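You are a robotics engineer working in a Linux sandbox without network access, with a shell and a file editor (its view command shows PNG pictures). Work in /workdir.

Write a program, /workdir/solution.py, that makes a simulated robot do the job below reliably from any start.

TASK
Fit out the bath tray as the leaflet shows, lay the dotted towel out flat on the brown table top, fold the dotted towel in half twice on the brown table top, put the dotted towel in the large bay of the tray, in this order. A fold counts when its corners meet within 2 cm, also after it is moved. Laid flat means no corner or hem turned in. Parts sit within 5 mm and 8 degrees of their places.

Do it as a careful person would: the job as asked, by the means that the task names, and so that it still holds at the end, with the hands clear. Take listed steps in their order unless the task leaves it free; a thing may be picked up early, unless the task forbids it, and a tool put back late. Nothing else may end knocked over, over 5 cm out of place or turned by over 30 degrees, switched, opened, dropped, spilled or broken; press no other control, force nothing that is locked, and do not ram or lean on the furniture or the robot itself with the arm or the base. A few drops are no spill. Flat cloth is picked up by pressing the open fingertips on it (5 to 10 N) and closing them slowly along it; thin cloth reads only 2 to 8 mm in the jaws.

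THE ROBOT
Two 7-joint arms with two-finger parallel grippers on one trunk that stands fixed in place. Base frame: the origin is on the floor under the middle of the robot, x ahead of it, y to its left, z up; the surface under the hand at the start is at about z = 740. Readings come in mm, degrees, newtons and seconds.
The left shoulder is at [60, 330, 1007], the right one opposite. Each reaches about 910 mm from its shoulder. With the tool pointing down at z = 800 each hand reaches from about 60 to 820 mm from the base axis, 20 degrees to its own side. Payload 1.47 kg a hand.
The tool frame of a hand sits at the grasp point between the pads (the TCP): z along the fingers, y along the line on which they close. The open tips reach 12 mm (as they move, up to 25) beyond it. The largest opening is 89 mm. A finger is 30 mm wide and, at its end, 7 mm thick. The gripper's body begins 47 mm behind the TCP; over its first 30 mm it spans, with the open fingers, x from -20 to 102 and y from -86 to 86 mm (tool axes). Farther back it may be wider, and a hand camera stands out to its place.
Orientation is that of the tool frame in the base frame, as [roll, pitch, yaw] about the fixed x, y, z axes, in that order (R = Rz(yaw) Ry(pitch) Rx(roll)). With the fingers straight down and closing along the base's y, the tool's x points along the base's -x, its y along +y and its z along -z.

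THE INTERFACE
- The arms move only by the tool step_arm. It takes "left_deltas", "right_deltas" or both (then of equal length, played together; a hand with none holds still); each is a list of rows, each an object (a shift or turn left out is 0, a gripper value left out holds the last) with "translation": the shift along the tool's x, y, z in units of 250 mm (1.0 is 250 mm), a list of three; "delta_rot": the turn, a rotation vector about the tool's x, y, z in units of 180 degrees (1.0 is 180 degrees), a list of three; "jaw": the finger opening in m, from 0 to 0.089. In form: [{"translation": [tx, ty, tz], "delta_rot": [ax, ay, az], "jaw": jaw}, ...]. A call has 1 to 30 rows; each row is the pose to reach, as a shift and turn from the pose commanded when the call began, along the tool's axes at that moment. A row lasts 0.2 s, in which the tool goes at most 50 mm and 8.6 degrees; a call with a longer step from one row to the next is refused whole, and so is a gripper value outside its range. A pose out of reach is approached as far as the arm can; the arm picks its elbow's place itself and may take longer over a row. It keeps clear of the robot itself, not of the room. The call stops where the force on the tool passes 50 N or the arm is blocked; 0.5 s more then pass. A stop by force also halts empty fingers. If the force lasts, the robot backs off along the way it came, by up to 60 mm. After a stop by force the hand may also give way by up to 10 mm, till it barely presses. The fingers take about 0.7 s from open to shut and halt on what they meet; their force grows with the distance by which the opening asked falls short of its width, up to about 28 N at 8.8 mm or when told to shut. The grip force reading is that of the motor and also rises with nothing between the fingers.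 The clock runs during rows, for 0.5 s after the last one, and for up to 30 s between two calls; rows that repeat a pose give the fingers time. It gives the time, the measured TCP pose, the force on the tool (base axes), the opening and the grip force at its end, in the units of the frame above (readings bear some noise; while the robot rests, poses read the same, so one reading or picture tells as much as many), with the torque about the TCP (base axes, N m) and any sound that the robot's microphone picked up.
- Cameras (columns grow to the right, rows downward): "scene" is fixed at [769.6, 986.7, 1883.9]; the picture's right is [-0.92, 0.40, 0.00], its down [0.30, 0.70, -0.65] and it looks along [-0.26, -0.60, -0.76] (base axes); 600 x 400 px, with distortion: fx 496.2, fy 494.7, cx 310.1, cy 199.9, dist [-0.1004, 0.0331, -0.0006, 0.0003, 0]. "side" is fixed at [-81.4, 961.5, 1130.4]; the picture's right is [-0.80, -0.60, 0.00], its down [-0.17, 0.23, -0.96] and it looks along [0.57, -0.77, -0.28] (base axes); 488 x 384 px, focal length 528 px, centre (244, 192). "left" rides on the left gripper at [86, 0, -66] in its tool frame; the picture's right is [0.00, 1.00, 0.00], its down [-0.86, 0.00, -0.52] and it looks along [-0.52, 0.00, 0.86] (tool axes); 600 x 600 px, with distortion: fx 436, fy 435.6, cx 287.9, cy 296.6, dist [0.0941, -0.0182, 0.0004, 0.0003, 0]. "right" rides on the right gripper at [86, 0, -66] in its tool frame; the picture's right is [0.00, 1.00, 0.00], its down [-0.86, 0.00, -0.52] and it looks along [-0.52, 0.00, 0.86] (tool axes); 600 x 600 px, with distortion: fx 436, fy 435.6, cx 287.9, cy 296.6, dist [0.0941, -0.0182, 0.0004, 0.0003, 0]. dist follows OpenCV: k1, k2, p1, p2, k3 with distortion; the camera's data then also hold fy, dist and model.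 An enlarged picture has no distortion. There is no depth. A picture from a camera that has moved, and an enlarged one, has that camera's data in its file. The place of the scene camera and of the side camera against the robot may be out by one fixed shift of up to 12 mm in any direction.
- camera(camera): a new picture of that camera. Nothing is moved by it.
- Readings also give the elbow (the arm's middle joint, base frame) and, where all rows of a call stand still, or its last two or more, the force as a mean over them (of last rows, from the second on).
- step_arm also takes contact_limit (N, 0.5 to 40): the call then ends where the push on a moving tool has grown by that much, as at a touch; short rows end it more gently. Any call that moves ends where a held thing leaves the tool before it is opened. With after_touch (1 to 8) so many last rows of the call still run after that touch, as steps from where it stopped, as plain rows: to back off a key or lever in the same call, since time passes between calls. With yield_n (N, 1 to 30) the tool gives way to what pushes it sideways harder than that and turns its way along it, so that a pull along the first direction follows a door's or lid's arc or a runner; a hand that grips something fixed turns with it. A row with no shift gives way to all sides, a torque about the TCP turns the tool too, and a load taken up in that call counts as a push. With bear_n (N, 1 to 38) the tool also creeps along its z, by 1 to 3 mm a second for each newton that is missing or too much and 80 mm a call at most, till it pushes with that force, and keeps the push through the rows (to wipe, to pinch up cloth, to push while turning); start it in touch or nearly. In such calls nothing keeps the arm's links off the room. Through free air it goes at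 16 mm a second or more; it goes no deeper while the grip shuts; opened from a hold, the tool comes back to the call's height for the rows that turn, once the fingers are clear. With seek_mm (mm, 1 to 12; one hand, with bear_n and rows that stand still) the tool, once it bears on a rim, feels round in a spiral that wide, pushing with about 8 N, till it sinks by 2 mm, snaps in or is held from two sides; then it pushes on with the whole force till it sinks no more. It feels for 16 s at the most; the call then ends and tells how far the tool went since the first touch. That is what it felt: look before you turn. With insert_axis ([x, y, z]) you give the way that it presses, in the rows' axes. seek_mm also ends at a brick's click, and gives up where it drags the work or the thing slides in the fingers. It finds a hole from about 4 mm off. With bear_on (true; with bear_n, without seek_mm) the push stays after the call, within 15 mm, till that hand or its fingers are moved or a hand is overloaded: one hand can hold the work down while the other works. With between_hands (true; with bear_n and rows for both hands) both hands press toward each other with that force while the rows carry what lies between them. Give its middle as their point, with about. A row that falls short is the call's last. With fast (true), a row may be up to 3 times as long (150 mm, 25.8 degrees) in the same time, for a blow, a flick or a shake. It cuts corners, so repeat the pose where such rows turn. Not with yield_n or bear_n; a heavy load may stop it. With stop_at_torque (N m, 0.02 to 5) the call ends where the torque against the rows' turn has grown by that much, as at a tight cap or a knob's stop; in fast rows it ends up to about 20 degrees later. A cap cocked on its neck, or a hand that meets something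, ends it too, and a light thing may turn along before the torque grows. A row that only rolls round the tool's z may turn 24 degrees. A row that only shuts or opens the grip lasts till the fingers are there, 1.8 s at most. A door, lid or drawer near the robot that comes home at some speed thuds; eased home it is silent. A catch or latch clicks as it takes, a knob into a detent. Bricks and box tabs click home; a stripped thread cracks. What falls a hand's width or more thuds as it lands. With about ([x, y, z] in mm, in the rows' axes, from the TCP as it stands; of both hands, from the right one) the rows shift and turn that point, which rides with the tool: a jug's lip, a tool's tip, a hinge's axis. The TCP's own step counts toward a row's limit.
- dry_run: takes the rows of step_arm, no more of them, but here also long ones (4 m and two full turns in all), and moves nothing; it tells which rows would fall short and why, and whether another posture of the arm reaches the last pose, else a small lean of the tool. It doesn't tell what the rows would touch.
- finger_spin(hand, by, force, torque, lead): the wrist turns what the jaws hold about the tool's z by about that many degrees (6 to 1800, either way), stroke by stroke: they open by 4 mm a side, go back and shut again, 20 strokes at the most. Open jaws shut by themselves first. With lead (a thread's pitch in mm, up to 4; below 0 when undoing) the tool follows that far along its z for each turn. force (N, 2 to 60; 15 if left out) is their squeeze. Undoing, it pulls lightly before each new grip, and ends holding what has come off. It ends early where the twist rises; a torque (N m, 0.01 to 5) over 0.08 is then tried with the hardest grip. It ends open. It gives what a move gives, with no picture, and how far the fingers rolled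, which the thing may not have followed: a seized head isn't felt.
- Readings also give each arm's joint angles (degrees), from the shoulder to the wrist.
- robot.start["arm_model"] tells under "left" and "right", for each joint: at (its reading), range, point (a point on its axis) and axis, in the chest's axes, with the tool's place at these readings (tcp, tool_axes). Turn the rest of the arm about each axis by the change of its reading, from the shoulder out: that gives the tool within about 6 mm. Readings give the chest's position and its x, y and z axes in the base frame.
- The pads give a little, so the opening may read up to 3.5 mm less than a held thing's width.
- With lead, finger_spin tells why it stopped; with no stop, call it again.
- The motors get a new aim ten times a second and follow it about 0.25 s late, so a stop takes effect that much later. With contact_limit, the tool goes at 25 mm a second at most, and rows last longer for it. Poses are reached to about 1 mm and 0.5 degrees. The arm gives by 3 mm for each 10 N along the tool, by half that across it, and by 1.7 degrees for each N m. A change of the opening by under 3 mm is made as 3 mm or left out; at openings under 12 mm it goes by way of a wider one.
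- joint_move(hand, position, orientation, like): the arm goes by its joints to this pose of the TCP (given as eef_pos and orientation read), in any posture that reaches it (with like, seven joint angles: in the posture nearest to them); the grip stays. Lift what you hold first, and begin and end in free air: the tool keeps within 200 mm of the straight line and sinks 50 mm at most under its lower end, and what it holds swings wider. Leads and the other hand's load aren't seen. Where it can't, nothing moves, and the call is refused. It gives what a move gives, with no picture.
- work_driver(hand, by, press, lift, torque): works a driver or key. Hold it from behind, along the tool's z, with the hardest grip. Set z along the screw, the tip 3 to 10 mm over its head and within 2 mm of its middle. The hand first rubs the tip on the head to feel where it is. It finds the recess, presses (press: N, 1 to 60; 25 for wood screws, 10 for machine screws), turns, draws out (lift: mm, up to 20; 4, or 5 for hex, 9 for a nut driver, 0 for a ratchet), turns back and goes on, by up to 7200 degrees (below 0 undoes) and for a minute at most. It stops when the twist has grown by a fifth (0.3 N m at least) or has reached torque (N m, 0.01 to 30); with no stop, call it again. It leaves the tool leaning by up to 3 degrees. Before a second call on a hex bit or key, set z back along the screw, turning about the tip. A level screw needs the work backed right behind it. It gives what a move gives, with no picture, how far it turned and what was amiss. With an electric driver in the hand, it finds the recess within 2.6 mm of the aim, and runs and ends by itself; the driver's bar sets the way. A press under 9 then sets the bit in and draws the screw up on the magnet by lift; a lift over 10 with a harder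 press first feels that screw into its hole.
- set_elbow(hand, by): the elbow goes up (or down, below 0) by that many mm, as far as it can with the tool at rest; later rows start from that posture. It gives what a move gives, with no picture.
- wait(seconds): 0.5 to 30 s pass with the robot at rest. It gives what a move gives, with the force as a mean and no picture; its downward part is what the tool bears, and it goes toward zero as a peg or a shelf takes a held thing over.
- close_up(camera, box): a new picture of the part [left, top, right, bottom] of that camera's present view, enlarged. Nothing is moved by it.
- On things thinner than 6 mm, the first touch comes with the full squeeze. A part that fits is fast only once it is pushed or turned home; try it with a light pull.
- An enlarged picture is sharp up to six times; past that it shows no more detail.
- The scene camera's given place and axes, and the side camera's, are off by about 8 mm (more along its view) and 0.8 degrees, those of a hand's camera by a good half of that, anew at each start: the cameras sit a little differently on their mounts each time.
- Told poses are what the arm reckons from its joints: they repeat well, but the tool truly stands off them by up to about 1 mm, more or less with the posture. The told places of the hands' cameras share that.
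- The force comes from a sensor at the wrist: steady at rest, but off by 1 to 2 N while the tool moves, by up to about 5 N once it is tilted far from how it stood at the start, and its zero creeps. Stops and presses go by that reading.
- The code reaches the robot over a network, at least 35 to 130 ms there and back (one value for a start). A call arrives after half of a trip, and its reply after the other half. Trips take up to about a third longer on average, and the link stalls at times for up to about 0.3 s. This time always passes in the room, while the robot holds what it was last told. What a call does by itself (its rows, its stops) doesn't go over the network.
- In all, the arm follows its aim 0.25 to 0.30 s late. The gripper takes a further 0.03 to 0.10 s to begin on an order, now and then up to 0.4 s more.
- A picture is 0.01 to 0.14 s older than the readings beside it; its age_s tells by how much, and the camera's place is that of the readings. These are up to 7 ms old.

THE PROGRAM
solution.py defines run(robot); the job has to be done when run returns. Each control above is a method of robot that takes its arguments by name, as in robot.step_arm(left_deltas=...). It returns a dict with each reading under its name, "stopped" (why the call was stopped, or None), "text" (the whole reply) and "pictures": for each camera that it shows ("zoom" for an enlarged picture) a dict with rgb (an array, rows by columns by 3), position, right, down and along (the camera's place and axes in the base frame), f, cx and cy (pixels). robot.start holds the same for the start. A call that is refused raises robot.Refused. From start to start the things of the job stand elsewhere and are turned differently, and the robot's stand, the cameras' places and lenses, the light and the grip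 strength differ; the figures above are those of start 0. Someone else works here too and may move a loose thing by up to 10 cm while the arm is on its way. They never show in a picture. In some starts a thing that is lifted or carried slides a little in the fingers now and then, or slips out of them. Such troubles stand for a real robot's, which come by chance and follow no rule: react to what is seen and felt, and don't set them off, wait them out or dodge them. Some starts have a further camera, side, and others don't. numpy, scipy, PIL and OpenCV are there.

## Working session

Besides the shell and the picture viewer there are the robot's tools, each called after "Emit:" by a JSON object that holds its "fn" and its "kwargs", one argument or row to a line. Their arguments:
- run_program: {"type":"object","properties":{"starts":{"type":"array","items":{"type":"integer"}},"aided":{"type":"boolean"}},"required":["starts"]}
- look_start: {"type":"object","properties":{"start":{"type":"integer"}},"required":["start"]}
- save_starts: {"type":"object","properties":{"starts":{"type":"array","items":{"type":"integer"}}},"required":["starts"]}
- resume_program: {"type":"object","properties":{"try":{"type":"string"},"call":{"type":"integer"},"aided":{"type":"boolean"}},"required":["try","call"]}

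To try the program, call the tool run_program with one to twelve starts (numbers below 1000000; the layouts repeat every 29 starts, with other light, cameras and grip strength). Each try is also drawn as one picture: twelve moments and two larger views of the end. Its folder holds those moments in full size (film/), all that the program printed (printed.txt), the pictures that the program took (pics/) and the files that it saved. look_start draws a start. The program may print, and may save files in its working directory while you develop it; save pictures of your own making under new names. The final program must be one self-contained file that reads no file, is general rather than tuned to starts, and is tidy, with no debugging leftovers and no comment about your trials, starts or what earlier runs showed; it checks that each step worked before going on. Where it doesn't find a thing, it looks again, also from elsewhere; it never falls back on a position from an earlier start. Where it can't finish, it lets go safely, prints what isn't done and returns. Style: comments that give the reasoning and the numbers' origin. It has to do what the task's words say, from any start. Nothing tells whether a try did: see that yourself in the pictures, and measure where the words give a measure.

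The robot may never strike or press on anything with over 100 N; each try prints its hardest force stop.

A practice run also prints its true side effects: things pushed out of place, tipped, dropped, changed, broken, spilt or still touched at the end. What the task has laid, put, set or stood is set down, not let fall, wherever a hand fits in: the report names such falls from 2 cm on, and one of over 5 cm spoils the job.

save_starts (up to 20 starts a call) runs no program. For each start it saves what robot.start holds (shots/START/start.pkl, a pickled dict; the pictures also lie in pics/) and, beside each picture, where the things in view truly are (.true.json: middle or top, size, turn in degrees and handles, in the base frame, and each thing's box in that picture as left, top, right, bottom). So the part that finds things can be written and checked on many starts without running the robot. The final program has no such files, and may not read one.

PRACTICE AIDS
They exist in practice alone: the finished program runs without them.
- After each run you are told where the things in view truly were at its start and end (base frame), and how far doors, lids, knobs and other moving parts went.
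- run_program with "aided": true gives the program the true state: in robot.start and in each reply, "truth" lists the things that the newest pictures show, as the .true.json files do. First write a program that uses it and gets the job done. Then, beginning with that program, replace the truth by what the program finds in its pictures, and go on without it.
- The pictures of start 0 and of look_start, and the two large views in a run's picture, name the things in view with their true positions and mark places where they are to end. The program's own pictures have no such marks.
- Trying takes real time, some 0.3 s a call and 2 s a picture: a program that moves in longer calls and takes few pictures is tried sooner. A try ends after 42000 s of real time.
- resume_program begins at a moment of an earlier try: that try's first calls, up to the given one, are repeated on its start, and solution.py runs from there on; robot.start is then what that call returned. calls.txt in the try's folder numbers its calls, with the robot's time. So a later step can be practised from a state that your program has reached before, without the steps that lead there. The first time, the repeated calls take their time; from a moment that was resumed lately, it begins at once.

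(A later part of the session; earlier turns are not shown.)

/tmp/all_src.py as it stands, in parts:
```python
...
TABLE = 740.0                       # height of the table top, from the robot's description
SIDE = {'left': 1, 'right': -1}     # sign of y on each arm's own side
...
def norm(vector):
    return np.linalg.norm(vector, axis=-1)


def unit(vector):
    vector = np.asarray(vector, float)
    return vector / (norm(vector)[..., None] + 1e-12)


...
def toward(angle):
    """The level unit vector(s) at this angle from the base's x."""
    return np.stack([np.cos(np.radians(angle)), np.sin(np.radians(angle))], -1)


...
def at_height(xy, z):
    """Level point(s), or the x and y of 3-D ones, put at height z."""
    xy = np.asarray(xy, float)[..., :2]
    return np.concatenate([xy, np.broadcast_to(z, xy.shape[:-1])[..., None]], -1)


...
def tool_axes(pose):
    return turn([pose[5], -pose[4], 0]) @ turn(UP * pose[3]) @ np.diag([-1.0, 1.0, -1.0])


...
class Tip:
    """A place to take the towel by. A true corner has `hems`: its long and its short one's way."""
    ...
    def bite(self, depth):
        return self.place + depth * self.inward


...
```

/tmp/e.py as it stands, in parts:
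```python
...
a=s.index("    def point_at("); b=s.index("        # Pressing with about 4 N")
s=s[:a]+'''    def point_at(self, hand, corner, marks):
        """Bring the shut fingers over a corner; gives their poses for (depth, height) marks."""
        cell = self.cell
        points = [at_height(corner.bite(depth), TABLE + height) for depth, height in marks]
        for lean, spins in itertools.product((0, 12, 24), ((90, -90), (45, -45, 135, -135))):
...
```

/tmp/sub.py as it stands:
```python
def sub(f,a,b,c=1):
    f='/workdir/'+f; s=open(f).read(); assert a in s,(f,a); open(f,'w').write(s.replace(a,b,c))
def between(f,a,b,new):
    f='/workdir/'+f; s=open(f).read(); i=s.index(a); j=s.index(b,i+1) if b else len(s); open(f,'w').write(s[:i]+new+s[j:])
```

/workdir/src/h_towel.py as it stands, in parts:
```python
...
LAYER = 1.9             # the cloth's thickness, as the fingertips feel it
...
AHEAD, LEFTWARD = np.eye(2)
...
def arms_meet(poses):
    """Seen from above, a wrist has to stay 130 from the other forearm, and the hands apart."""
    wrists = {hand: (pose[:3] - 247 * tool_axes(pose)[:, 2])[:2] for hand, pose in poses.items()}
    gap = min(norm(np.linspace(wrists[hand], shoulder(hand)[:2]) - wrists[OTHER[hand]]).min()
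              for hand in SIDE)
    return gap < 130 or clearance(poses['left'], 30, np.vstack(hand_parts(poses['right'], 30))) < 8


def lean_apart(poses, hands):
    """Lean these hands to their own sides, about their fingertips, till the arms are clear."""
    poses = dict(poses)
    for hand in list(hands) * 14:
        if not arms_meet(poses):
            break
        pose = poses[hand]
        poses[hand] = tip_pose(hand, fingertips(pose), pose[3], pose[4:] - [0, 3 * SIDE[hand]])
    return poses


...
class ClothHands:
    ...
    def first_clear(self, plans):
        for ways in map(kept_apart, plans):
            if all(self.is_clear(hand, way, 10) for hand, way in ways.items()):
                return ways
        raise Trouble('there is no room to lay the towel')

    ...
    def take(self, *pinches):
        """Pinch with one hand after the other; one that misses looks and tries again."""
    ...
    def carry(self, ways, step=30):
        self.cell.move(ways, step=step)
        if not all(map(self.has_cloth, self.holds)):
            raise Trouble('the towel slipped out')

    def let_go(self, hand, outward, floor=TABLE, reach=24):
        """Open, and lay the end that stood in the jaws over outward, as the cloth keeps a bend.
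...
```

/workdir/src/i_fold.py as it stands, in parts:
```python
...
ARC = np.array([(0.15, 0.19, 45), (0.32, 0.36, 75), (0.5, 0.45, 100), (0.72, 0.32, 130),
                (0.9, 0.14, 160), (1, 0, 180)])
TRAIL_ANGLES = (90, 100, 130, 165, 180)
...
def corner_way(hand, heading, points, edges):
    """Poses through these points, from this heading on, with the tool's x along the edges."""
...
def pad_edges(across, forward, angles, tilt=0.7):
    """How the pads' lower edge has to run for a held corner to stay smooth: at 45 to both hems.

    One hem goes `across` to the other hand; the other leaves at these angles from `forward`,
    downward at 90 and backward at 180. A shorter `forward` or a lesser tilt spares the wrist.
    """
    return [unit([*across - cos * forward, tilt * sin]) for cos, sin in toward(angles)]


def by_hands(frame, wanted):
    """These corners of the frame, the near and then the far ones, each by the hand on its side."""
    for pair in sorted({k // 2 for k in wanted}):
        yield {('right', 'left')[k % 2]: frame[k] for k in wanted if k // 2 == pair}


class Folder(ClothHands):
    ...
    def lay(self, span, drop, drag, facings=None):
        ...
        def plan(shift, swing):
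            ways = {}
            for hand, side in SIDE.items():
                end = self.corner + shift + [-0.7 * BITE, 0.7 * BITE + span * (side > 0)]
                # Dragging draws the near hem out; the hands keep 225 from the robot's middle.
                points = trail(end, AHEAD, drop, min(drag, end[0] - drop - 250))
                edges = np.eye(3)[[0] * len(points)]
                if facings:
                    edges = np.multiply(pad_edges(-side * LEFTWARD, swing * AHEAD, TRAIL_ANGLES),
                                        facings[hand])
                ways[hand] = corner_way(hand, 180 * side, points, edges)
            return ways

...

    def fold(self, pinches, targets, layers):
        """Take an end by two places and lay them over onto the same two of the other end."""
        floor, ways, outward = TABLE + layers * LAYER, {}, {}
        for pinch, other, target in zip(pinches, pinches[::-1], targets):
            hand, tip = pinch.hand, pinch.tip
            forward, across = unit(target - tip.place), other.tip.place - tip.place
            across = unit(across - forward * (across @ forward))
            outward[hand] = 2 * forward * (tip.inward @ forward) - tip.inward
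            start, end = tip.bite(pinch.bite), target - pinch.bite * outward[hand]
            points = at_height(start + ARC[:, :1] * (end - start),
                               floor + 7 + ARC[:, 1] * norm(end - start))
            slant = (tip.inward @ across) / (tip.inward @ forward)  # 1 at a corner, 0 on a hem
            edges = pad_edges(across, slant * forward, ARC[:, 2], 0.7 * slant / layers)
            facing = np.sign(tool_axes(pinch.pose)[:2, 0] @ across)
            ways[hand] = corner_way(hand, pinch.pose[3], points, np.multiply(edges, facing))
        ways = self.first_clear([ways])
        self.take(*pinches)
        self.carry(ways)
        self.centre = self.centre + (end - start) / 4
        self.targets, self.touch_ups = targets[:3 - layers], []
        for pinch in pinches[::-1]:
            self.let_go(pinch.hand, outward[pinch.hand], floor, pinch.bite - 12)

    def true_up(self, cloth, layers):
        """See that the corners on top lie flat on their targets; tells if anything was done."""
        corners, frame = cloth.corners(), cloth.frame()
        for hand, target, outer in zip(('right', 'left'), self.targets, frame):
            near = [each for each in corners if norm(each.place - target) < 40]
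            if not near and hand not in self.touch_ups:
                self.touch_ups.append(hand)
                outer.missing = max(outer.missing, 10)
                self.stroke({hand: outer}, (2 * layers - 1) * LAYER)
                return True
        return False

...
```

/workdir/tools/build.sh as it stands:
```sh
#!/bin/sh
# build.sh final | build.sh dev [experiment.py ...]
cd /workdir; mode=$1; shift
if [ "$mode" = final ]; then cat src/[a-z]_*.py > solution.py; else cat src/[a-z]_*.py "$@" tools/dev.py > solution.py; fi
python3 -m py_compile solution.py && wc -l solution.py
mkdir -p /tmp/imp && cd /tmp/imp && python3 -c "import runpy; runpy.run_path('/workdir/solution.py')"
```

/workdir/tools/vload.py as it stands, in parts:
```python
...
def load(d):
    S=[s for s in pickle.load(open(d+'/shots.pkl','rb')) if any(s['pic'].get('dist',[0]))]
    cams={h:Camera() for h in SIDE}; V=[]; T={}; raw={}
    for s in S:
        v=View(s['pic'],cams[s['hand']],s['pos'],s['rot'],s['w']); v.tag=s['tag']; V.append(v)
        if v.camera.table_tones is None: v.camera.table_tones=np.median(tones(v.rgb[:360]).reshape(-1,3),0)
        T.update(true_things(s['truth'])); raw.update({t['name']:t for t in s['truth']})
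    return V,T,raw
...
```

```bash
cd /workdir && python3 - <<'EOF'
exec(open('/workdir/tools/sub.py').read())
sub('src/h_towel.py',"""    for hand in list(hands) * 14:
        if not arms_meet(poses):
            break
        pose = poses[hand]
        poses""","""    for hand in list(hands) * 14:
        pose = poses[hand]
        if -SIDE[hand] * pose[5] > 34 or not arms_meet(poses):
            break
        poses""")
between('src/i_fold.py',"    def fold(self","    def true_up",'''    def fold(self, pinches, targets, layers):
        """Take an end by two places and lay them over onto the same two of the other end."""
        floor = TABLE + layers * LAYER
        ways = self.first_clear({pinch.hand: fold_way(pinch, other, target, floor, tilt)
                                 for pinch, other, target in zip(pinches, pinches[::-1], targets)}
                                for tilt in (0.7 / layers, 0.3 / layers, 0))
        self.take(*pinches)
        self.carry(ways)
        self.centre = self.centre + (targets[0] - pinches[0].tip.place) / 4
        self.targets, self.touch_ups = targets[:3 - layers], []
        for pinch, target in zip(pinches[::-1], targets[::-1]):
            self.let_go(pinch.hand, -mirrored(pinch.tip, target).inward, floor, pinch.bite - 12)

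''')
sub('src/i_fold.py',"def by_hands(",'''def mirrored(tip, target):
    """A tip as it lies once it is folded over onto the target."""
    forward = unit(target - tip.place)
    return Tip(target, tip.inward - 2 * forward * (tip.inward @ forward))


def fold_way(pinch, other, target, floor, tilt):
    """Poses that take a pinch over the arc, with a hem spanned from it to the other pinch."""
    tip = pinch.tip
    start, end = tip.bite(pinch.bite), mirrored(tip, target).bite(pinch.bite)
    forward, across = unit(end - start), other.tip.place - tip.place
    across = unit(across - forward * (across @ forward))
    points = at_height(start + ARC[:, :1] * (end - start), floor + 7 + ARC[:, 1] * norm(end - start))
    slant = (tip.inward @ across) / (tip.inward @ forward)      # 1 at a corner, 0 square on a hem
    edges = pad_edges(across, slant * forward, ARC[:, 2], slant * tilt)
    facing = np.sign(tool_axes(pinch.pose)[:2, 0] @ across)
    return corner_way(pinch.hand, pinch.pose[3], points, facing * edges)


def by_hands(''')
sub('src/i_fold.py',"return [unit([*across - cos * forward, tilt * sin]) for cos, sin in toward(angles)]","return unit([[*across - cos * forward, tilt * sin] for cos, sin in toward(angles)])")
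sub('src/i_fold.py',"""np.multiply(pad_edges(-side * LEFTWARD, swing * AHEAD, TRAIL_ANGLES),
                                        facings[hand])""","facings[hand] * pad_edges(-side * LEFTWARD, swing * AHEAD, TRAIL_ANGLES)")
EOF
tools/build.sh dev; python3 tools/mocktest.py 2 16 | cut -c1-120; cat src/b_models.py src/c_vision.py
```

```text
2243 solution.py
## 2 (195.0, -107.0) [556. -12.] [41. 95.] cpu 1.8 
    fold2 call 163 arms 88 [ 363.  542. 1020.  252.    0.    0.] [247. 380. 906.  45.   2.   8.]
    fold2 call 164 arms 86 [ 363.  542. 1020.  252.    0.    0.] [247. 381. 866.  45.   2.   7.] sim 448 cpu 23
## 16 (245.0, -157.0) [ 570. -102.] [ 5. 55.] cpu 1.8 
    spread360 call 23 arms 100 [545. 367. 771. 180.   0. -36.] [ 258.  298.  904. -135.    0.    0.]
    spread360 call 24 arms 100 [545. 367. 771. 180.   0. -36.] [ 258.  298.  904. -135.    0.    0.]
    fold2 call 172 hands 6 [385. 287. 761. 181.  -0.   0.] [281. 265. 792.  45.  -0.  24.] {'left': 32.0, 'right': 2.5}
    fold2 call 173 hands 0 [385. 269. 774. 181.   0.  -0.] [281. 265. 792.  45.  -0.  24.] {'left': 2.5, 'right': 2.5} s


# ---------------------------------------------------------------------------------------------
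# The rigid things
#
# Each shape has its origin at its middle, x along its length and z up. Sizes were measured in
# pictures. A tint is log(red / green), log(blue / green) and the least log(green), all taken
# against the table's, which cancels a camera's colour cast.
# ---------------------------------------------------------------------------------------------

WHITE = (-0.20, 0.12, 0.25)


def line(start, end, spacing=4.0):
    """Edge samples [x, y, z, direction] along a straight edge, clear of its ends."""
    start, end = np.array(start, float), np.array(end, float)
    count = max(int(norm(end - start) / spacing), 1)
    share = (np.arange(count)[:, None] + 1) / (count + 1)
    return np.hstack([start + share * (end - start), np.tile(unit(end - start), (count, 1))])


def rectangle(x0, x1, y0, y1, z, spacing=4.0):
    ring = [(x0, y0, z), (x1, y0, z), (x1, y1, z), (x0, y1, z)]
    return np.vstack([line(ring[k - 1], ring[k], spacing) for k in range(4)])


def circle(x, z, radius):
    angles = np.arange(0, 360, 15)
    return np.hstack([at_height(radius * toward(angles) + [x, 0], z),
                      at_height(toward(angles + 90), 0)])


def block_edges(block):
    (x0, y0, z0), (x1, y1, z1) = block
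    posts = [line((x, y, z0), (x, y, z1)) for x in (x0, x1) for y in (y0, y1)]
    return np.vstack([rectangle(x0, x1, y0, y1, z0), rectangle(x0, x1, y0, y1, z1), *posts])


class Solid:
    """A shape made of square blocks, each given by its lowest and highest corner."""

    def __init__(self, name, size, tint, edges, blocks=(), period=180):
        self.name, self.size, self.tint = name, np.array(size, float), tint
        self.edges, self.blocks, self.period = np.vstack(edges), np.array(blocks, float), period
        self.skin = grid(*[np.linspace(-s / 2, s / 2, int(s / 10) + 2) for s in size])
        self.skin = self.skin[(abs(self.skin) > self.size / 2 - 0.1).any(1)]

    def edges_from(self, eye):
        """The edge samples that no block hides from this eye point."""
        points = self.edges[:, :3]
        free = np.ones(len(points), bool)
        for low, high in self.blocks:
            walls = (np.array([low + 0.2, high - 0.2])[:, None] - points) / (eye - points + 1e-9)
            free &= walls.max(0).min(1) < np.maximum(walls.min(0).max(1), 0)
        return self.edges[free]


def bridge(name, length, plate, leg, rounding, tint, marks):
    """A plate 52 wide on two end legs, 50 high in all; a rounded edge shows farther in."""
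    end, side, under = length / 2 - rounding, 26 - rounding / 2, 25 - plate
    blocks = [((-end, -side, under), (end, side, 25)),
              ((-end, -side, -25), (leg - end, side, under)),
              ((end - leg, -side, -25), (end, side, under))]
    return Solid(name, (length, 52, 50), tint, [*map(block_edges, blocks), *marks], blocks)


class Bottle:
    """A round body with a sloping shoulder and a narrower cap."""
    size = np.array([32.0, 32.0, 90.0])
    period = 0
    profile = ((-45, 16), (21, 16), (31, 10.5), (45, 10.5))     # height and radius

    def __init__(self, name, tint):
        self.name, self.tint = name, tint
        heights = np.linspace(-45, 45, 12)
        radii = np.interp(heights, *zip(*self.profile))
        self.skin = np.vstack([circle(0, z, radius)[::2, :3] for z, radius in zip(heights, radii)])

    def edges_from(self, eye):
        """The outline as seen from this eye point, and the rim of the end that faces it."""
        foot, shoulder_top, neck, top = self.profile
        edges = []
        for (z0, radius), (z1, _) in ((foot, shoulder_top), (neck, top)):
            graze = np.degrees(np.arccos(min(radius / (norm(eye[:2]) + 1e-9), 1)))
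            if graze > 40:
                for side in radius * toward(angle_of(eye) + np.array([-graze, graze])):
                    edges.append(line((*side, z0), (*side, z1)))
        for z, radius in (foot, top):
            rim = circle(0, z, radius)
            edges.append(rim if eye[2] / z > 1 else rim[rim[:, :2] @ eye[:2] > radius ** 2])
        return np.vstack(edges)


HOLE_PITCH = 48.4
STAND = bridge('bottle stand', 149, 12, 8, 0, None,
               [circle(k * HOLE_PITCH, 25, 16.8) for k in (-1, 0, 1)])
DISH = bridge('soap dish', 87, 14, 7, 1.2, (-0.40, 0.42, -1.5),
              [rectangle(-33.1, 33.1, -20.6, 20.6, 25)])
SOAP_BLOCK = ((-31.2, -18.7, -12), (31.2, 18.7, 12))    # a little small, for its rounded edges
SOAP = Solid('soap', (63, 38, 26), (-0.10, -0.35, 0.2), [block_edges(SOAP_BLOCK)], [SOAP_BLOCK])
GREEN = Bottle('green bottle', (-0.52, -0.19, -0.7))
PLAIN = Bottle('white bottle', WHITE)
ORANGE = Bottle('orange bottle', (0.18, -0.62, -0.4))

# The bays as x0, x1, y0, y1 in the tray's axes.
LONG_BAY, SMALL_BAY = (-28.3, 122.5, 81, 135), (-122.5, -34.3, 81, 135)
LARGE_BAY = (-122.5, 122.5, -135, 75)
TRAY = Solid('tray', (261, 286, 42), (-0.05, -0.08, -0.1),
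             [rectangle(*bay, 21, 6) for bay in
              ((-130.5, 130.5, -143, 143), LONG_BAY, SMALL_BAY, LARGE_BAY)], period=360)
BAY_FLOOR, BAY_SIZE = np.array([0, -30, -15.0]), np.array([245, 210])   # of the large bay
TRAY.skin = TRAY.skin[(abs(TRAY.skin - BAY_FLOOR)[:, :2] > BAY_SIZE / 2 - 4).any(1)]


class Thing:
    """A shape at a place, `sunk` so deep in a seat; `score` is how well a picture bore it out."""

    def __init__(self, shape, centre, axes, sunk=0.0):
        self.shape, self.centre, self.axes = shape, np.array(centre, float), axes
        self.sunk, self.score = sunk, -1.0

    @classmethod
    def on_table(cls, shape, xy, axes):
        return cls(shape, at_height(xy, TABLE + abs(axes[2]) @ shape.size / 2), axes)

    @property
    def yaw(self):
        return angle_of(self.axes[:, 0])

    @property
    def skin(self):
        return self.world(self.shape.skin)

    def world(self, points):
        return self.centre + np.asarray(points) @ self.axes.T

    def local(self, points):
        return (points - self.centre) @ self.axes

    def moved(self, shift, spin=(0, 0, 0)):
        return Thing(self.shape, self.centre + shift, turn(spin) @ self.axes, self.sunk)

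    def riding(self, before, after):
        """Where this is once what it sits in has gone from one place to another."""
        return Thing(self.shape, after.world(before.local(self.centre)),
                     after.axes @ before.axes.T @ self.axes, self.sunk)


# ---------------------------------------------------------------------------------------------
# Pictures
# ---------------------------------------------------------------------------------------------

LENS = np.array([86.0, 0.0, -66.0])     # the hand camera's place in the tool's axes


def tones(rgb):
    """log(red / green), log(blue / green) and log(green); the 8 tames the grain in the dark."""
    red, green, blue = np.moveaxis(np.log(np.maximum(rgb, 0) + 8), -1, 0)
    return np.stack([red - green, blue - green, green], -1)


def blur(image, sigma):
    return cv2.GaussianBlur(image.astype(np.float32), (0, 0), sigma)


def disc(radius):
    width = 2 * int(round(radius)) + 1
    return cv2.getStructuringElement(cv2.MORPH_ELLIPSE, (width, width))


def fill_hull(mask, pixels, value):
    hull = cv2.convexHull(np.clip(np.round(pixels), -5000, 5000).astype(np.int32))
    cv2.fillConvexPoly(mask, hull, value)


def sample(image, pixels):
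    """The image's values at these (column, row) places, which must have three dimensions."""
    pixels = pixels.astype(np.float32)
    return cv2.remap(image, pixels[..., 0], pixels[..., 1], cv2.INTER_LINEAR)


class Camera:
    """What is learnt about one hand's camera as the job goes on."""

    def __init__(self):
        self.mount = np.zeros(6)    # shift and turn from its told place, in its own axes
        self.table_tones = None


class View:
    """One hand-camera picture, with the hand's own fingers masked out."""

    def __init__(self, picture, camera, place, axes, opening):
        self.picture, self.camera = picture, camera
        self.rgb = picture['rgb'].astype(np.float32)
        self.told_axes = np.array([picture['right'], picture['down'], picture['along']]).T
        self.open_sight = np.zeros(self.rgb.shape[:2], np.uint8)
        self.open_sight[3:-25, 3:-3] = 255      # the palm may show in the lowest rows
        tip = tip_length(opening)
        finger = np.vstack([grid((-18, 18), (-2, 11), [tip + 3]),
                            grid((-20, 20), (-2, 42), [tip - 62])]) + [0, opening / 2, 0]
        for side in (-1, 1):
            fill_hull(self.open_sight, self.project(place + finger * [1, side, 1] @ axes.T), 0)

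    @property
    def eye(self):
        return self.picture['position'] + self.told_axes @ self.camera.mount[:3]

    def project(self, points):
        """Array indices (column, row) of points, by OpenCV's lens model."""
        lens = self.picture
        seen = (points - self.eye) @ (self.told_axes @ turn(self.camera.mount[3:]))
        x, y = np.moveaxis(seen[..., :2] / np.maximum(seen[..., 2:], 1), -1, 0)
        k1, k2, p1, p2 = lens.get('dist', [0] * 5)[:4]
        r2 = np.minimum(x * x + y * y, 2)   # farther out the polynomial would fold back
        gain = 1 + k1 * r2 + k2 * r2 * r2 + 2 * (p1 * y + p2 * x)
        return np.stack([lens['f'] * (x * gain + p2 * r2) + lens['cx'],
                         lens.get('fy', lens['f']) * (y * gain + p1 * r2) + lens['cy']], -1) - 0.5

    def sight(self, covers=()):
        """The part of the picture that neither the fingers nor these point clouds hide."""
        mask = self.open_sight.copy()
        for points in covers:
            fill_hull(mask, self.project(points), 0)
        return cv2.erode(mask, disc(3))

    def pixel_size(self, point):
        return norm(point - self.eye) / self.picture['f']


class Plan:
    """A view redrawn from straight above, true to scale at height z; columns run along x."""

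    def __init__(self, view, low, high, z, step, covers=()):
        self.view, self.low, self.z, self.step = view, np.array(low[:2], float), z, step
        x, y = np.meshgrid(np.arange(low[0], high[0], step), np.arange(low[1], high[1], step))
        self.xy = np.stack([x, y], -1)
        pixels = view.project(at_height(self.xy, z))
        coarser = step / view.pixel_size(at_height(view.eye, z))
        self.rgb = sample(blur(view.rgb, 0.35 * coarser) if coarser > 1.5 else view.rgb, pixels)
        self.seen = sample(view.sight(covers), pixels) == 255
        self.tones = tones(self.rgb) - view.camera.table_tones

    def likeness(self, tint):
        """From 0 to 1; the purer a tint, the more it varies with shade and gloss."""
        spread = 0.05 + 0.3 * norm(tint[:2])
        hue = np.exp(-0.5 * (norm(self.tones[..., :2] - tint[:2]) / spread) ** 2)
        return hue * np.clip((self.tones[..., 2] - tint[2]) / 0.2, 0, 1) * self.seen

    def edge_field(self):
        """Cosine and sine of twice each edge's normal, fading out below 3 % of contrast a cell.

        Faint edges count nearly as much as stark ones: the stand is as brown as the table.
        """
        logs = blur(np.log(self.rgb + 8), 0.7)
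        dy, dx = np.gradient(logs, axis=(0, 1))
        xx, yy, xy = (dx * dx).mean(-1), (dy * dy).mean(-1), (dx * dy).mean(-1)
        weight = self.seen / (xx + yy + 0.03 ** 2)
        return blur(np.stack([(xx - yy) * weight, 2 * xy * weight], -1), 0.7)

    def cast(self, points):
        """Where points at other heights appear on this plan, as (column, row)."""
        eye = self.view.eye
        shadows = eye + (points - eye) * ((self.z - eye[2]) / (points[..., 2:] - eye[2]))
        return (shadows[..., :2] - self.low) / self.step


# ---------------------------------------------------------------------------------------------
# Finding and measuring rigid things
# ---------------------------------------------------------------------------------------------

def visible_edges(view, thing, top_only=False):
    edges = thing.shape.edges_from(thing.local(view.eye))
    heights = thing.world(edges[:, :3])[:, 2]
    lowest = heights.max() - 8 if top_only else thing.skin[:, 2].min() + thing.sunk - 0.1
    return edges[heights > lowest]


def search(view, guess, radius, swing, step=None, covers=()):
    """The best match of edges and tint within `radius` (in x and y) and `swing` of the guess.

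    Only the top face keeps its look over a long way, so a wide search uses nothing else.
    """
    wide = np.max(radius) > 60
    shape = guess.shape
    step = step or max(view.pixel_size(guess.centre), 0.7)
    span = norm(guess.skin[:, :2] - guess.centre[:2]).max()
    z = guess.skin[:, 2].max() if wide else guess.centre[2]
    slant = norm((guess.centre - view.eye)[:2]) / (view.eye[2] - guess.skin[:, 2].max())
    half = int((span + 8 + (0 if wide else min(slant + 0.3, 2) * shape.size[2] * 0.6)) / step)
    margin = np.add(radius, (half + 0.5) * step)
    plan = Plan(view, guess.centre[:2] - margin, guess.centre[:2] + margin, z, step, covers)
    tinted = (plan.likeness(shape.tint) - 0.4) * plan.seen if shape.tint else 0 * plan.seen
    field = np.dstack([plan.edge_field(), tinted]).astype(np.float32)
    corner = (guess.centre[:2] - plan.low) / step - half
    # Turns so fine that the thing's ends are never more than about a cell and a half out.
    turns = np.linspace(-swing, swing, 2 * int(np.ceil(np.radians(swing) * span / step / 3)) + 1)
    best = guess.moved(0)
    for spin in turns:
        trial = guess.moved(0, UP * spin)
        edges = visible_edges(view, trial, wide)
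        cells = plan.cast(trial.world(edges[:, :3])) - corner
        runs = plan.cast(trial.world(edges[:, :3] + edges[:, 3:])) - corner - cells
        stamp = np.zeros((2 * half + 1, 2 * half + 1, 3), np.float32)
        columns, rows = np.clip(np.round(cells).astype(int), 0, 2 * half).T
        np.add.at(stamp, (rows, columns), at_height(-toward(2 * angle_of(runs.T)), 0) / len(rows))
        body = np.zeros(stamp.shape[:2], np.uint8)
        fill_hull(body, cells, 1)
        stamp[..., 2] = body / max(body.sum(), 1)
        _, score, _, spot = cv2.minMaxLoc(cv2.matchTemplate(field, stamp, cv2.TM_CCORR))
        if score > best.score:
            best = trial.moved(at_height((spot - corner) * step, 0))
            best.score = score
    return best


class Sighting:
    """Where a thing's edges really lie in a view, each sought within `reach` mm of its place."""

    def __init__(self, view, thing, reach, covers=()):
        self.view, self.thing = view, thing
        # Feet are blurred by their shadow, so a sharp top face is measured alone.
        edges = visible_edges(view, thing, thing.shape in (STAND, DISH) and thing.axes[2, 2] > 0.99)
        points = thing.world(edges[:, :3])
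        pixels = view.project(points)
        runs = unit(view.project(thing.world(edges[:, :3] + edges[:, 3:])) - pixels)
        normals = runs[:, ::-1] * [1, -1]
        span = max(reach / view.pixel_size(thing.centre), 2.0)
        steps = np.arange(-span - 1.5, span + 1.6, 0.5)
        probes = pixels[:, None] + steps[:, None] * normals[:, None]
        profile = np.mean([sample(view.rgb, probes + k * runs[:, None]) for k in range(-3, 4)], 0)
        contrast = (profile[:, 4:] - profile[:, :-4]) / (profile.mean(1, keepdims=True) + 8)
        contrast, steps = norm(contrast) / np.sqrt(3), steps[2:-2]
        peak = (contrast * np.exp(-0.5 * (steps / span) ** 2))[:, 1:-1].argmax(1) + 1
        before, top, after = (contrast[np.arange(len(peak)), peak + k] for k in (-1, 0, 1))
        fine = (after - before) / np.maximum(2 * top - before - after, 1e-6) / 4
        in_sight = sample(view.sight(covers), pixels[None])[0] == 255
        good = in_sight & (top > 0.04) & (abs(fine) < 0.7)
        self.share_in_sight = in_sight.mean()
        self.points, self.normals = edges[good, :3], normals[good]
        self.pixels = (pixels + (steps[peak] + fine)[:, None] * normals)[good]

    def misses(self, thing):
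        """How many pixels each edge would be off if the thing stood so."""
        return ((self.view.project(thing.world(self.points)) - self.pixels) * self.normals).sum(1)


RESTING = (30, 30, 1e-3, 1e-3, 1e-3, 10)    # how far x, y, z and the three turns may be out


def adjust(sightings, things, freedom=RESTING, camera=None):
    """Fit the things, and a camera's mount if given, to all sightings at once."""
    mount_spread = np.array([4, 4, 4, 0.4, 0.4, 0.4])       # from the robot's description

    def placed(values):
        changes = values[6:].reshape(-1, 6) * freedom
        return {thing.shape: thing.moved(change[:3], change[3:])
                for thing, change in zip(things, changes)}

    def errors(values):
        if camera:
            camera.mount = values[:6] * mount_spread
        trial = placed(values)
        misses = np.concatenate([each.misses(trial[each.thing.shape]) for each in sightings])
        # An edge more than a pixel off is most likely another edge, and counts ever less.
        return np.concatenate([np.sign(misses) * np.sqrt(np.log1p((misses / 0.7) ** 2)), values])

    start = np.zeros(6 + 6 * len(things))
    if camera:
        start[:6] = camera.mount / mount_spread
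    values = least_squares(errors, start, x_scale='jac', max_nfev=20).x
    errors(values)
    return list(placed(values).values())


def measure(view, thing, covers, freedom, least):
    """Refine a close guess, and score the part of it that is in sight.

    With less than the share `least` in sight, the rest counts against it.
    """
    for reach in (2.0, 1.0):
        sighting = Sighting(view, thing, reach, covers)
        thing, = adjust([sighting], [thing], freedom)
    score = search(view, thing, 1, 0, covers=covers).score
    thing.score = score / max(sighting.share_in_sight, least)
    return thing
```

```bash
cd /workdir && cat src/d_scene.py | head -45; for r in 87 89 103; do echo == $r; grep -B3 -E "SEATED" runs/027_start$r/log.txt | grep -E "confirm|SEATED" | cut -c1-190 | sed 's/^\[[0-9]* [0-9]*s [0-9]*r\]//' | grep -B1 "NOT SEATED" | head -8; done
```

```text
def confirm(view, guess, radius, covers=(), freedom=RESTING, least=0.6):
    """Measure a thing that is about where it is thought to be."""
    thing = search(view, guess, radius, 4 if guess.shape.period else 0, covers=covers)
    return measure(view, thing, covers, freedom, least)


def seek(view, shape, rests, low, high, covers):
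    """The best match for a part that lies between `low` and `high`, resting in one of the ways."""
    low, high = np.maximum(low, view.eye[:2] - 380), np.minimum(high, view.eye[:2] + 380)
    if (high - low).min() < 130:
        return None
    found = []
    for rest in rests:
        guess = Thing.on_table(shape, (low + high) / 2, rest)
        swing = shape.period / 2 if abs(rest[2, 2]) > 0.99 else 180
        if shape.tint is None:
            found.append(search(view, guess, (high - low) / 2, swing, 1.6, covers))
            continue
        plan = Plan(view, low, high, guess.centre[2], 2, covers)
        tinted = plan.likeness(shape.tint) * ~dotted_ground(plan)
        patches = blur(tinted, 4) - 0.8 * blur(tinted, 20)      # of a part's size, not a wall's
        for _ in range(4):
            _, peak, _, spot = cv2.minMaxLoc(patches)
            if peak > 0.12:
                guess = Thing.on_table(shape, plan.xy[spot[::-1]], rest)
                found.append(search(view, guess, 45, swing, 1.3, covers))
                cv2.circle(patches, spot, 25, 0, -1)
    found = sorted(found, key=lambda thing: -thing.score)[:3]
    found = [confirm(view, thing, 6, covers, least=0.9) for thing in found]
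    return max(found, key=lambda thing: thing.score, default=None)


def dots_of(plan):
    """Mask of the towel's navy dots: round, some 6.5 across, and set in white."""
    red = plan.tones[..., 0] + plan.tones[..., 2]
    ground = cv2.morphologyEx(red.astype(np.float32), cv2.MORPH_CLOSE, disc(5.5 / plan.step))
    dark = ((ground - red > 0.55) & (ground > -0.3) & plan.seen).astype(np.uint8)
    count, labels, stats, _ = cv2.connectedComponentsWithStats(dark, connectivity=4)
    cells = np.maximum(stats[:, cv2.CC_STAT_AREA], 1)
    blueness = np.bincount(labels.ravel(), (plan.tones[..., 1] - plan.tones[..., 0]).ravel(), count)
    good = (cells * plan.step ** 2 > 6) & (cells * plan.step ** 2 < 160) & (blueness / cells > 0.5)
    return good[labels] & (dark > 0)

== 87
   confirm view36 <orange bottle [569.7,-140.4,785.5] y0.6 t2.5 s0.46> shift [-1.6,1.8,-5.5] true[571.0,-142.0,791.0] y-14.0 t0
 NOT SEATED <orange bottle [571.3,-142.2,791.0] y0.6 t0.0 s-1.00> true[571.0,-142.0,791.0] y-14.0 t0
--
   confirm view48 <soap [399.9,-142.3,802.6] y-179.4 t0.3 s1.25> shift [4.7,2.2,1.6] true[398.0,-142.0,801.0] y181.0 t0
 NOT SEATED <soap [395.2,-144.5,801.0] y-178.8 t0.0 s-1.00> true[398.0,-142.0,801.0] y181.0 t0
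== 89
   confirm view31 <orange bottle [464.4,-144.8,804.9] y0.4 t1.0 s1.01> shift [2.1,-3.7,13.9] true[469.0,-142.0,791.0] y60.0 t0
 NOT SEATED <orange bottle [462.3,-141.0,791.0] y0.3 t0.0 s-1.00> true[469.0,-142.0,791.0] y60.0 t0
   confirm view39 <soap dish [293.2,-142.2,769.7] y0.8 t1.5 s1.19> shift [5.8,0.2,-1.3] true[295.0,-141.0,771.0] y180.0 t0
 NOT SEATED <soap dish [287.4,-142.4,771.0] y0.3 t0.0 s-1.00> true[295.0,-141.0,771.0] y180.0 t0
== 103
   confirm view24 <orange bottle [512.4,-190.8,789.9] y-0.8 t0.5 s0.66> shift [-8.2,1.8,-1.1] true[519.0,-190.0,791.0] y78.0 t0
 NOT SEATED <orange bottle [520.6,-192.6,791.0] y-0.8 t0.0 s-1.00> true[519.0,-190.0,791.0] y78.0 t0
--
   confirm view36 <soap [347.6,-190.7,801.6] y179.4 t2.6 s1.31> shift [8.8,-0.2,0.6] true[347.0,-192.0,801.0] y180.0 t0
 NOT SEATED <soap [338.9,-190.5,801.0] y179.6 t0.0 s-1.00> true[347.0,-192.0,801.0] y180.0 t0
```

```bash
cd /workdir && cat tools/vs.py tools/vload.py | head -40; for r in 89 103; do echo == $r; grep -E "recheck .*<(tray|bottle stand|soap dish)" runs/027_start$r/log.txt | cut -c1-150 | sed 's/ [0-9]*s [0-9]*r\]//' | head -14; done; python3 - <<'EOF'
exec(open('/workdir/tools/vload.py').read())
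ims=[]
for r,n in ((87,36),(89,39),(103,36)):
    d=pickle.load(open(f'/workdir/runs/027_start{r}/views/{n}.pkl','rb')); ims.append(cv2.imdecode(d['pic']['rgb'],1)[...,::-1])
cv2.imwrite('/tmp/v/a.png',np.hstack(ims))
EOF
```

```text
#!/usr/bin/env python3
"""vs.py cols w run n n n [run n n ...] : raw hand views"""
exec(open('/workdir/tools/vload.py').read())
os.system("rm -f /tmp/v/a.png"); ims=[]; a,b=(int(k) for k in os.environ.get('CROP','60,500').split(','))
for t in sys.argv[3:]:
    if 'start' in t: d=t; continue
    v=view_of(d,int(t)); im=v.rgb.astype(np.uint8)[a:b,300-(b-a)//2:300+(b-a)//2].copy(); cv2.putText(im,f'{d[9:]} v{t} {v.s["hand"][0]}',(5,20),0,.6,(0,255,0),2); ims.append(im)
tile(ims,int(sys.argv[1]),'/tmp/v/a.png',int(sys.argv[2]))
import pickle,glob,time,sys,os
src=''.join(open(f).read() for f in sorted(glob.glob('/workdir/src/[a-y]_*.py')))
open('/tmp/all_src.py','w').write(src)
exec(compile(src,'/tmp/all_src.py','exec'))
from PIL import Image
NAMES={'bottle stand':STAND,'blue soap dish':DISH,'yuzu soap':SOAP,'small body wash bottle':GREEN,'small conditioner bottle':PLAIN,'small shampoo bottle':ORANGE,'cypress bath tray':TRAY}
def true_things(truth):
    return {NAMES[t['name']]:Thing(NAMES[t['name']],t['centre'],turn(UP*(t['yaw']+90))) for t in truth if t['name'] in NAMES}
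def load(d):
    S=[s for s in pickle.load(open(d+'/shots.pkl','rb')) if any(s['pic'].get('dist',[0]))]
    cams={h:Camera() for h in SIDE}; V=[]; T={}; raw={}
    for s in S:
        v=View(s['pic'],cams[s['hand']],s['pos'],s['rot'],s['w']); v.tag=s['tag']; V.append(v)
        if v.camera.table_tones is None: v.camera.table_tones=np.median(tones(v.rgb[:360]).reshape(-1,3),0)
        T.update(true_things(s['truth'])); raw.update({t['name']:t for t in s['truth']})
    return V,T,raw
def draw(view,things,scale=1):
    im=cv2.resize(view.rgb.astype(np.uint8),None,fx=scale,fy=scale,interpolation=cv2.INTER_CUBIC)
    cs,_=cv2.findContours(view.open_sight,cv2.RETR_LIST,cv2.CHAIN_APPROX_NONE)
    cv2.drawContours(im,[c*scale for c in cs],-1,(255,0,255),1)
    for t in things:
        for p in view.project(t.world(visible_edges(view,t)[:,:3])):
            cv2.circle(im,tuple(int(round(k)) for k in (p+.5)*scale-.5),1,(255,0,0),-1)
    return im
def tile(ims,cols,f,w=None):
    if w: ims=[cv2.resize(i,(w,w*i.shape[0]//i.shape[1]),interpolation=cv2.INTER_AREA) for i in ims]
    H=max(i.shape[0] for i in ims); W=max(i.shape[1] for i in ims)
    ims=[np.pad(i,((0,H-i.shape[0]),(0,W-i.shape[1]),(0,0))) for i in ims]
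    while len(ims)%cols: ims.append(ims[0]*0)
    Image.fromarray(np.vstack([np.hstack(ims[k:k+cols]) for k in range(0,len(ims),cols)])).save(f)
BY={k.name:k for k in NAMES.values()}
def view_of(d,n,cams=None):
== 89
[29   recheck True <bottle stand [429.4,383.2,765.0] y29.7 t0.0 s0.72> true[430.0,383.0,765.0] y209.0 t0
[41   recheck True <bottle stand [314.4,225.2,765.0] y0.4 t0.0 s0.71> true[315.0,225.0,765.0] y180.0 t0
[54   recheck True <tray [374.6,-249.6,761.0] y0.2 t0.0 s1.30> true[375.0,-250.0,761.0] y0.0 t0
[54   recheck True <bottle stand [422.5,-141.3,771.0] y0.2 t0.0 s0.70> true[423.0,-141.0,771.0] y180.0 t0
[82   recheck True <tray [374.9,-249.6,761.0] y0.2 t0.0 s1.28> true[375.0,-250.0,761.0] y0.0 t0
[95   recheck True <tray [374.8,-249.6,761.0] y0.2 t0.0 s1.27> true[375.0,-250.0,761.0] y0.0 t0
[129   recheck True <tray [374.4,-249.5,761.0] y0.2 t0.0 s1.28> true[375.0,-250.0,761.0] y0.0 t0
[157   recheck True <tray [366.1,-249.6,761.0] y0.2 t0.0 s1.21> true[375.0,-250.0,761.0] y0.0 t0
[159   recheck True <tray [374.8,-249.8,761.0] y0.2 t0.0 s1.29> true[375.0,-250.0,761.0] y0.0 t0
[161   recheck True <tray [375.0,-249.6,761.0] y0.2 t0.0 s1.28> true[375.0,-250.0,761.0] y0.0 t0
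[163   recheck True <tray [374.8,-249.7,761.0] y0.2 t0.0 s1.30> true[375.0,-250.0,761.0] y0.0 t0
[165   recheck True <tray [374.6,-249.5,761.0] y0.2 t0.0 s1.30> true[375.0,-250.0,761.0] y0.0 t0
[168   recheck True <soap dish [707.1,456.6,765.0] y72.9 t0.0 s1.06> true[708.0,456.0,765.0] y73.0 t0
[180   recheck True <soap dish [314.9,224.5,765.0] y0.3 t0.0 s1.15> true[316.0,224.0,765.0] y0.0 t0
== 103
[28   recheck True <bottle stand [327.6,306.1,765.0] y54.7 t0.0 s0.67> true[328.0,305.0,765.0] y55.0 t0
[41   recheck True <tray [424.2,-299.6,761.0] y-0.4 t0.0 s1.22> true[425.0,-300.0,761.0] y0.0 t0
[41   recheck True <bottle stand [472.6,-192.1,771.0] y-0.9 t0.0 s0.71> true[472.0,-192.0,771.0] y-1.0 t0
[69   recheck True <tray [424.2,-299.4,761.0] y-0.3 t0.0 s1.20> true[425.0,-300.0,761.0] y0.0 t0
[84   recheck True <tray [424.7,-299.4,761.0] y-0.3 t0.0 s1.20> true[425.0,-300.0,761.0] y0.0 t0
[112   recheck True <tray [424.0,-299.5,761.0] y-0.3 t0.0 s1.19> true[425.0,-300.0,761.0] y0.0 t0
[114   recheck True <tray [415.8,-299.5,761.0] y-0.3 t0.0 s1.17> true[425.0,-300.0,761.0] y0.0 t0
[116   recheck True <tray [424.1,-299.2,761.0] y-0.3 t0.0 s1.21> true[425.0,-300.0,761.0] y0.0 t0
[118   recheck True <tray [424.4,-299.3,761.0] y-0.3 t0.0 s1.19> true[425.0,-300.0,761.0] y0.0 t0
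[120   recheck True <tray [424.3,-299.3,761.0] y-0.3 t0.0 s1.21> true[425.0,-300.0,761.0] y0.0 t0
[123   recheck True <soap dish [723.8,250.7,765.0] y-21.6 t0.0 s1.16> true[723.0,250.0,765.0] y-22.0 t0
[135   recheck True <soap dish [419.7,210.6,765.0] y-0.3 t0.0 s1.16> true[420.0,210.0,765.0] y0.0 t0
[148   recheck True <tray [424.5,-299.1,761.0] y-0.3 t0.0 s0.96> true[425.0,-300.0,761.0] y0.0 t0
[148   recheck True <soap dish [347.2,-190.6,771.0] y179.6 t0.0 s1.20> true[347.0,-192.0,771.0] y180.0 t0
```

View /tmp/v/a.png

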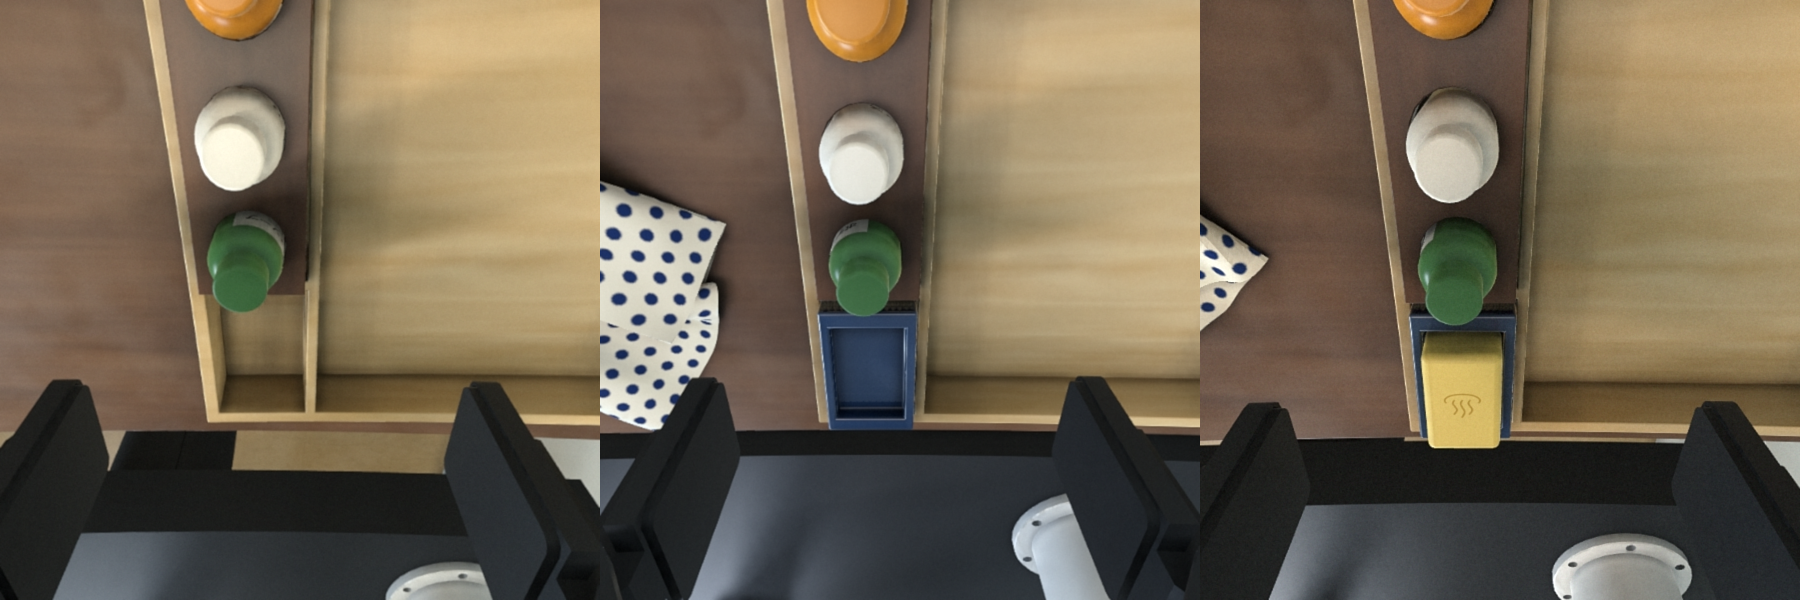

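```bash
cd /workdir; ls pics start0 start0/pics | head -40; ls runs | head -20 | tr '\n' ' '; ls /tmp/v; grep -n -E "^\[(1[0-9]|2[0-9]|3[0-9]|4[0-1]) " runs/027_start90/log.txt | cut -c1-170 | sed 's/ q\[.*//' | sed -n '14,60p'
```

```text
pics:

start0:
pics

start0/pics:
000_left.json
000_left.png
000_right.json
000_right.png
000_scene.json
000_scene.png
000_side.json
000_side.png
003_start0 004_start18 004_start26 004_start3 005_start1 005_start15 005_start18 005_start2 005_start20 005_start25 005_start26 005_start3 006_start10 006_start14 006_start17 006_start2 006_start20 006_start21 006_start23 006_start24 a.png
b.png
m0.png
m0s.png
m10.png
m16.png
m3.png
24:[17 39s 162r]   look left view6
25:[18 42s 169r]   . step_ l11 [499.5,334.5,968.0,189.5,-0.0,0.1] F[0.2,-0.3,-0.5] w88.8 g0
26:[19 42s 171r]   look left view7
27:[20 58s 242r]   . step_ l6 [364.9,541.6,1019.7,223.8,0.1,-0.2] F[0.1,-0.2,-0.1] w88.8 g0
28:[21 63s 255r]   . step_ r24 [501.6,-253.7,900.1,-32.4,-0.0,-0.2] F[0.0,-0.2,-0.2] w88.8 g0
29:[22 63s 257r]   look right view8
30:[23 66s 264r]   . step_ r10 [528.8,-243.1,900.7,-102.4,-0.2,0.0] F[0.0,0.2,0.1] w88.8 g0
31:[24 66s 265r]   look right view9
32:[25 69s 273r]   . step_ r11 [547.2,-267.5,899.8,-182.0,0.1,0.1] F[0.4,0.0,0.0] w88.8 g0
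33:[26 69s 275r]   look right view10
34:[26 69s 278r] surveyed {left:[0.5,3.5,-4.5,0.5,-0.3,-0.5],right:[3.7,-2.3,-1.7,0.3,-0.2,-0.2]} edge 342.0 leaflet [[759.2,-383.4],[692.8,35.4]] 
42:[26 69s 279r] > pick left <bottle stand [369.8,367.6,765.0] y-90.4 t0.0 s-1.00> [370.0,391.6,781.3,89.6,0.0,0.0]
43:[27 75s 294r]   . step_ r8 [362.2,-542.3,1020.6,-224.5,0.3,0.1] F[-0.1,0.1,0.2] w88.8 g0
44:[28 80s 306r]   . step_ l18 [369.1,393.5,874.7,89.3,0.0,0.3] F[0.0,0.1,-0.2] w88.8 g0
45:[29 80s 308r]   look left view11
46:[29 80s 308r]   recheck True <bottle stand [369.7,367.8,765.0] y-90.5 t0.0 s0.78> true[371.0,367.0,765.0] y90.0 t0
47:[30 82s 310r]   . step_ l1 [369.2,393.5,874.7,89.3,0.0,0.3] F[0.1,0.0,-0.2] w82.0 g0
48:[31 83s 313r]   . step_ l2 [369.4,391.5,821.6,89.9,-0.0,-0.1] F[0.3,0.3,-0.2] w82.0 g0
49:[32 85s 320r]   . step_ l9 [370.8,391.7,781.9,89.3,0.1,-0.0] F[0.1,0.2,0.3] w82.0 g0
50:[33 87s 327r]   . step_ l1 [370.6,391.7,782.2,89.3,0.2,-0.1] F[-0.3,0.4,3.0] w51.5 g28
51:[34 88s 332r]   . step_ l1 [370.1,392.2,806.5,89.3,0.2,-0.1] F[0.1,0.1,-0.8] w51.5 g28
52:[34 88s 332r]   . load off [-56.7,-0.4,0.2] tilt 0
53:[34 88s 332r] > set_down left <bottle stand [447.0,90.0,765.0] y0.0 t0.0 s-1.00>
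54:[35 92s 346r]   . step_ l18 [422.2,88.8,806.3,179.8,0.0,0.5] F[0.1,-0.2,-0.7] w51.5 g28
55:[35 92s 346r]   . load off [-57.1,0.1,0.1] tilt 0
56:[36 95s 356r]   . step_ l10 [423.5,90.5,782.0,179.8,0.2,-0.2] F[0.2,0.1,0.2] w51.5 g28
57:[36 95s 356r]   . load off [-57.4,-0.4,-0.4] tilt 0
58:[36 95s 356r]   . stopped: stopped in row 10 (left hand): the force on the tool changed by as much as was asked; the 
59:[36 95s 356r]   lowered to 1.8
60:[37 96s 359r]   . step_ l1 [423.5,90.5,782.0,179.8,0.2,-0.2] F[0.1,0.2,-0.1] w67.2 g0
61:[37 96s 359r]   . load off [-70.5,0.5,24.6] tilt 20
62:[38 97s 362r]   . step_ l4 [423.9,90.0,874.9,180.3,0.1,0.0] F[0.4,0.0,0.0] w67.2 g0
63:[38 97s 362r] > pick right <bottle stand [447.0,90.0,765.0] y0.0 t0.0 s-1.00> [447.0,90.0,789.3,-180.0,0.0,0.0]
64:[39 100s 370r]   . step_ l11 [363.9,543.2,1020.6,248.5,-0.1,0.0] F[0.3,0.0,0.1] w88.8 g0
65:[40 105s 383r]   . step_ r15 [447.4,89.3,876.0,-180.2,0.1,-0.1] F[0.1,0.1,0.2] w88.8 g0
66:[41 105s 385r]   look right view12
67:[41 105s 385r]   recheck False <bottle stand [447.0,90.0,765.0] y0.0 t0.0 s-1.00> true[377.0,90.0,740.0] y180.0 t20
68:[41 105s 385r] Trying again: the bottle stand is no longer where it was.
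69:[41 105s 385r] > recover
```

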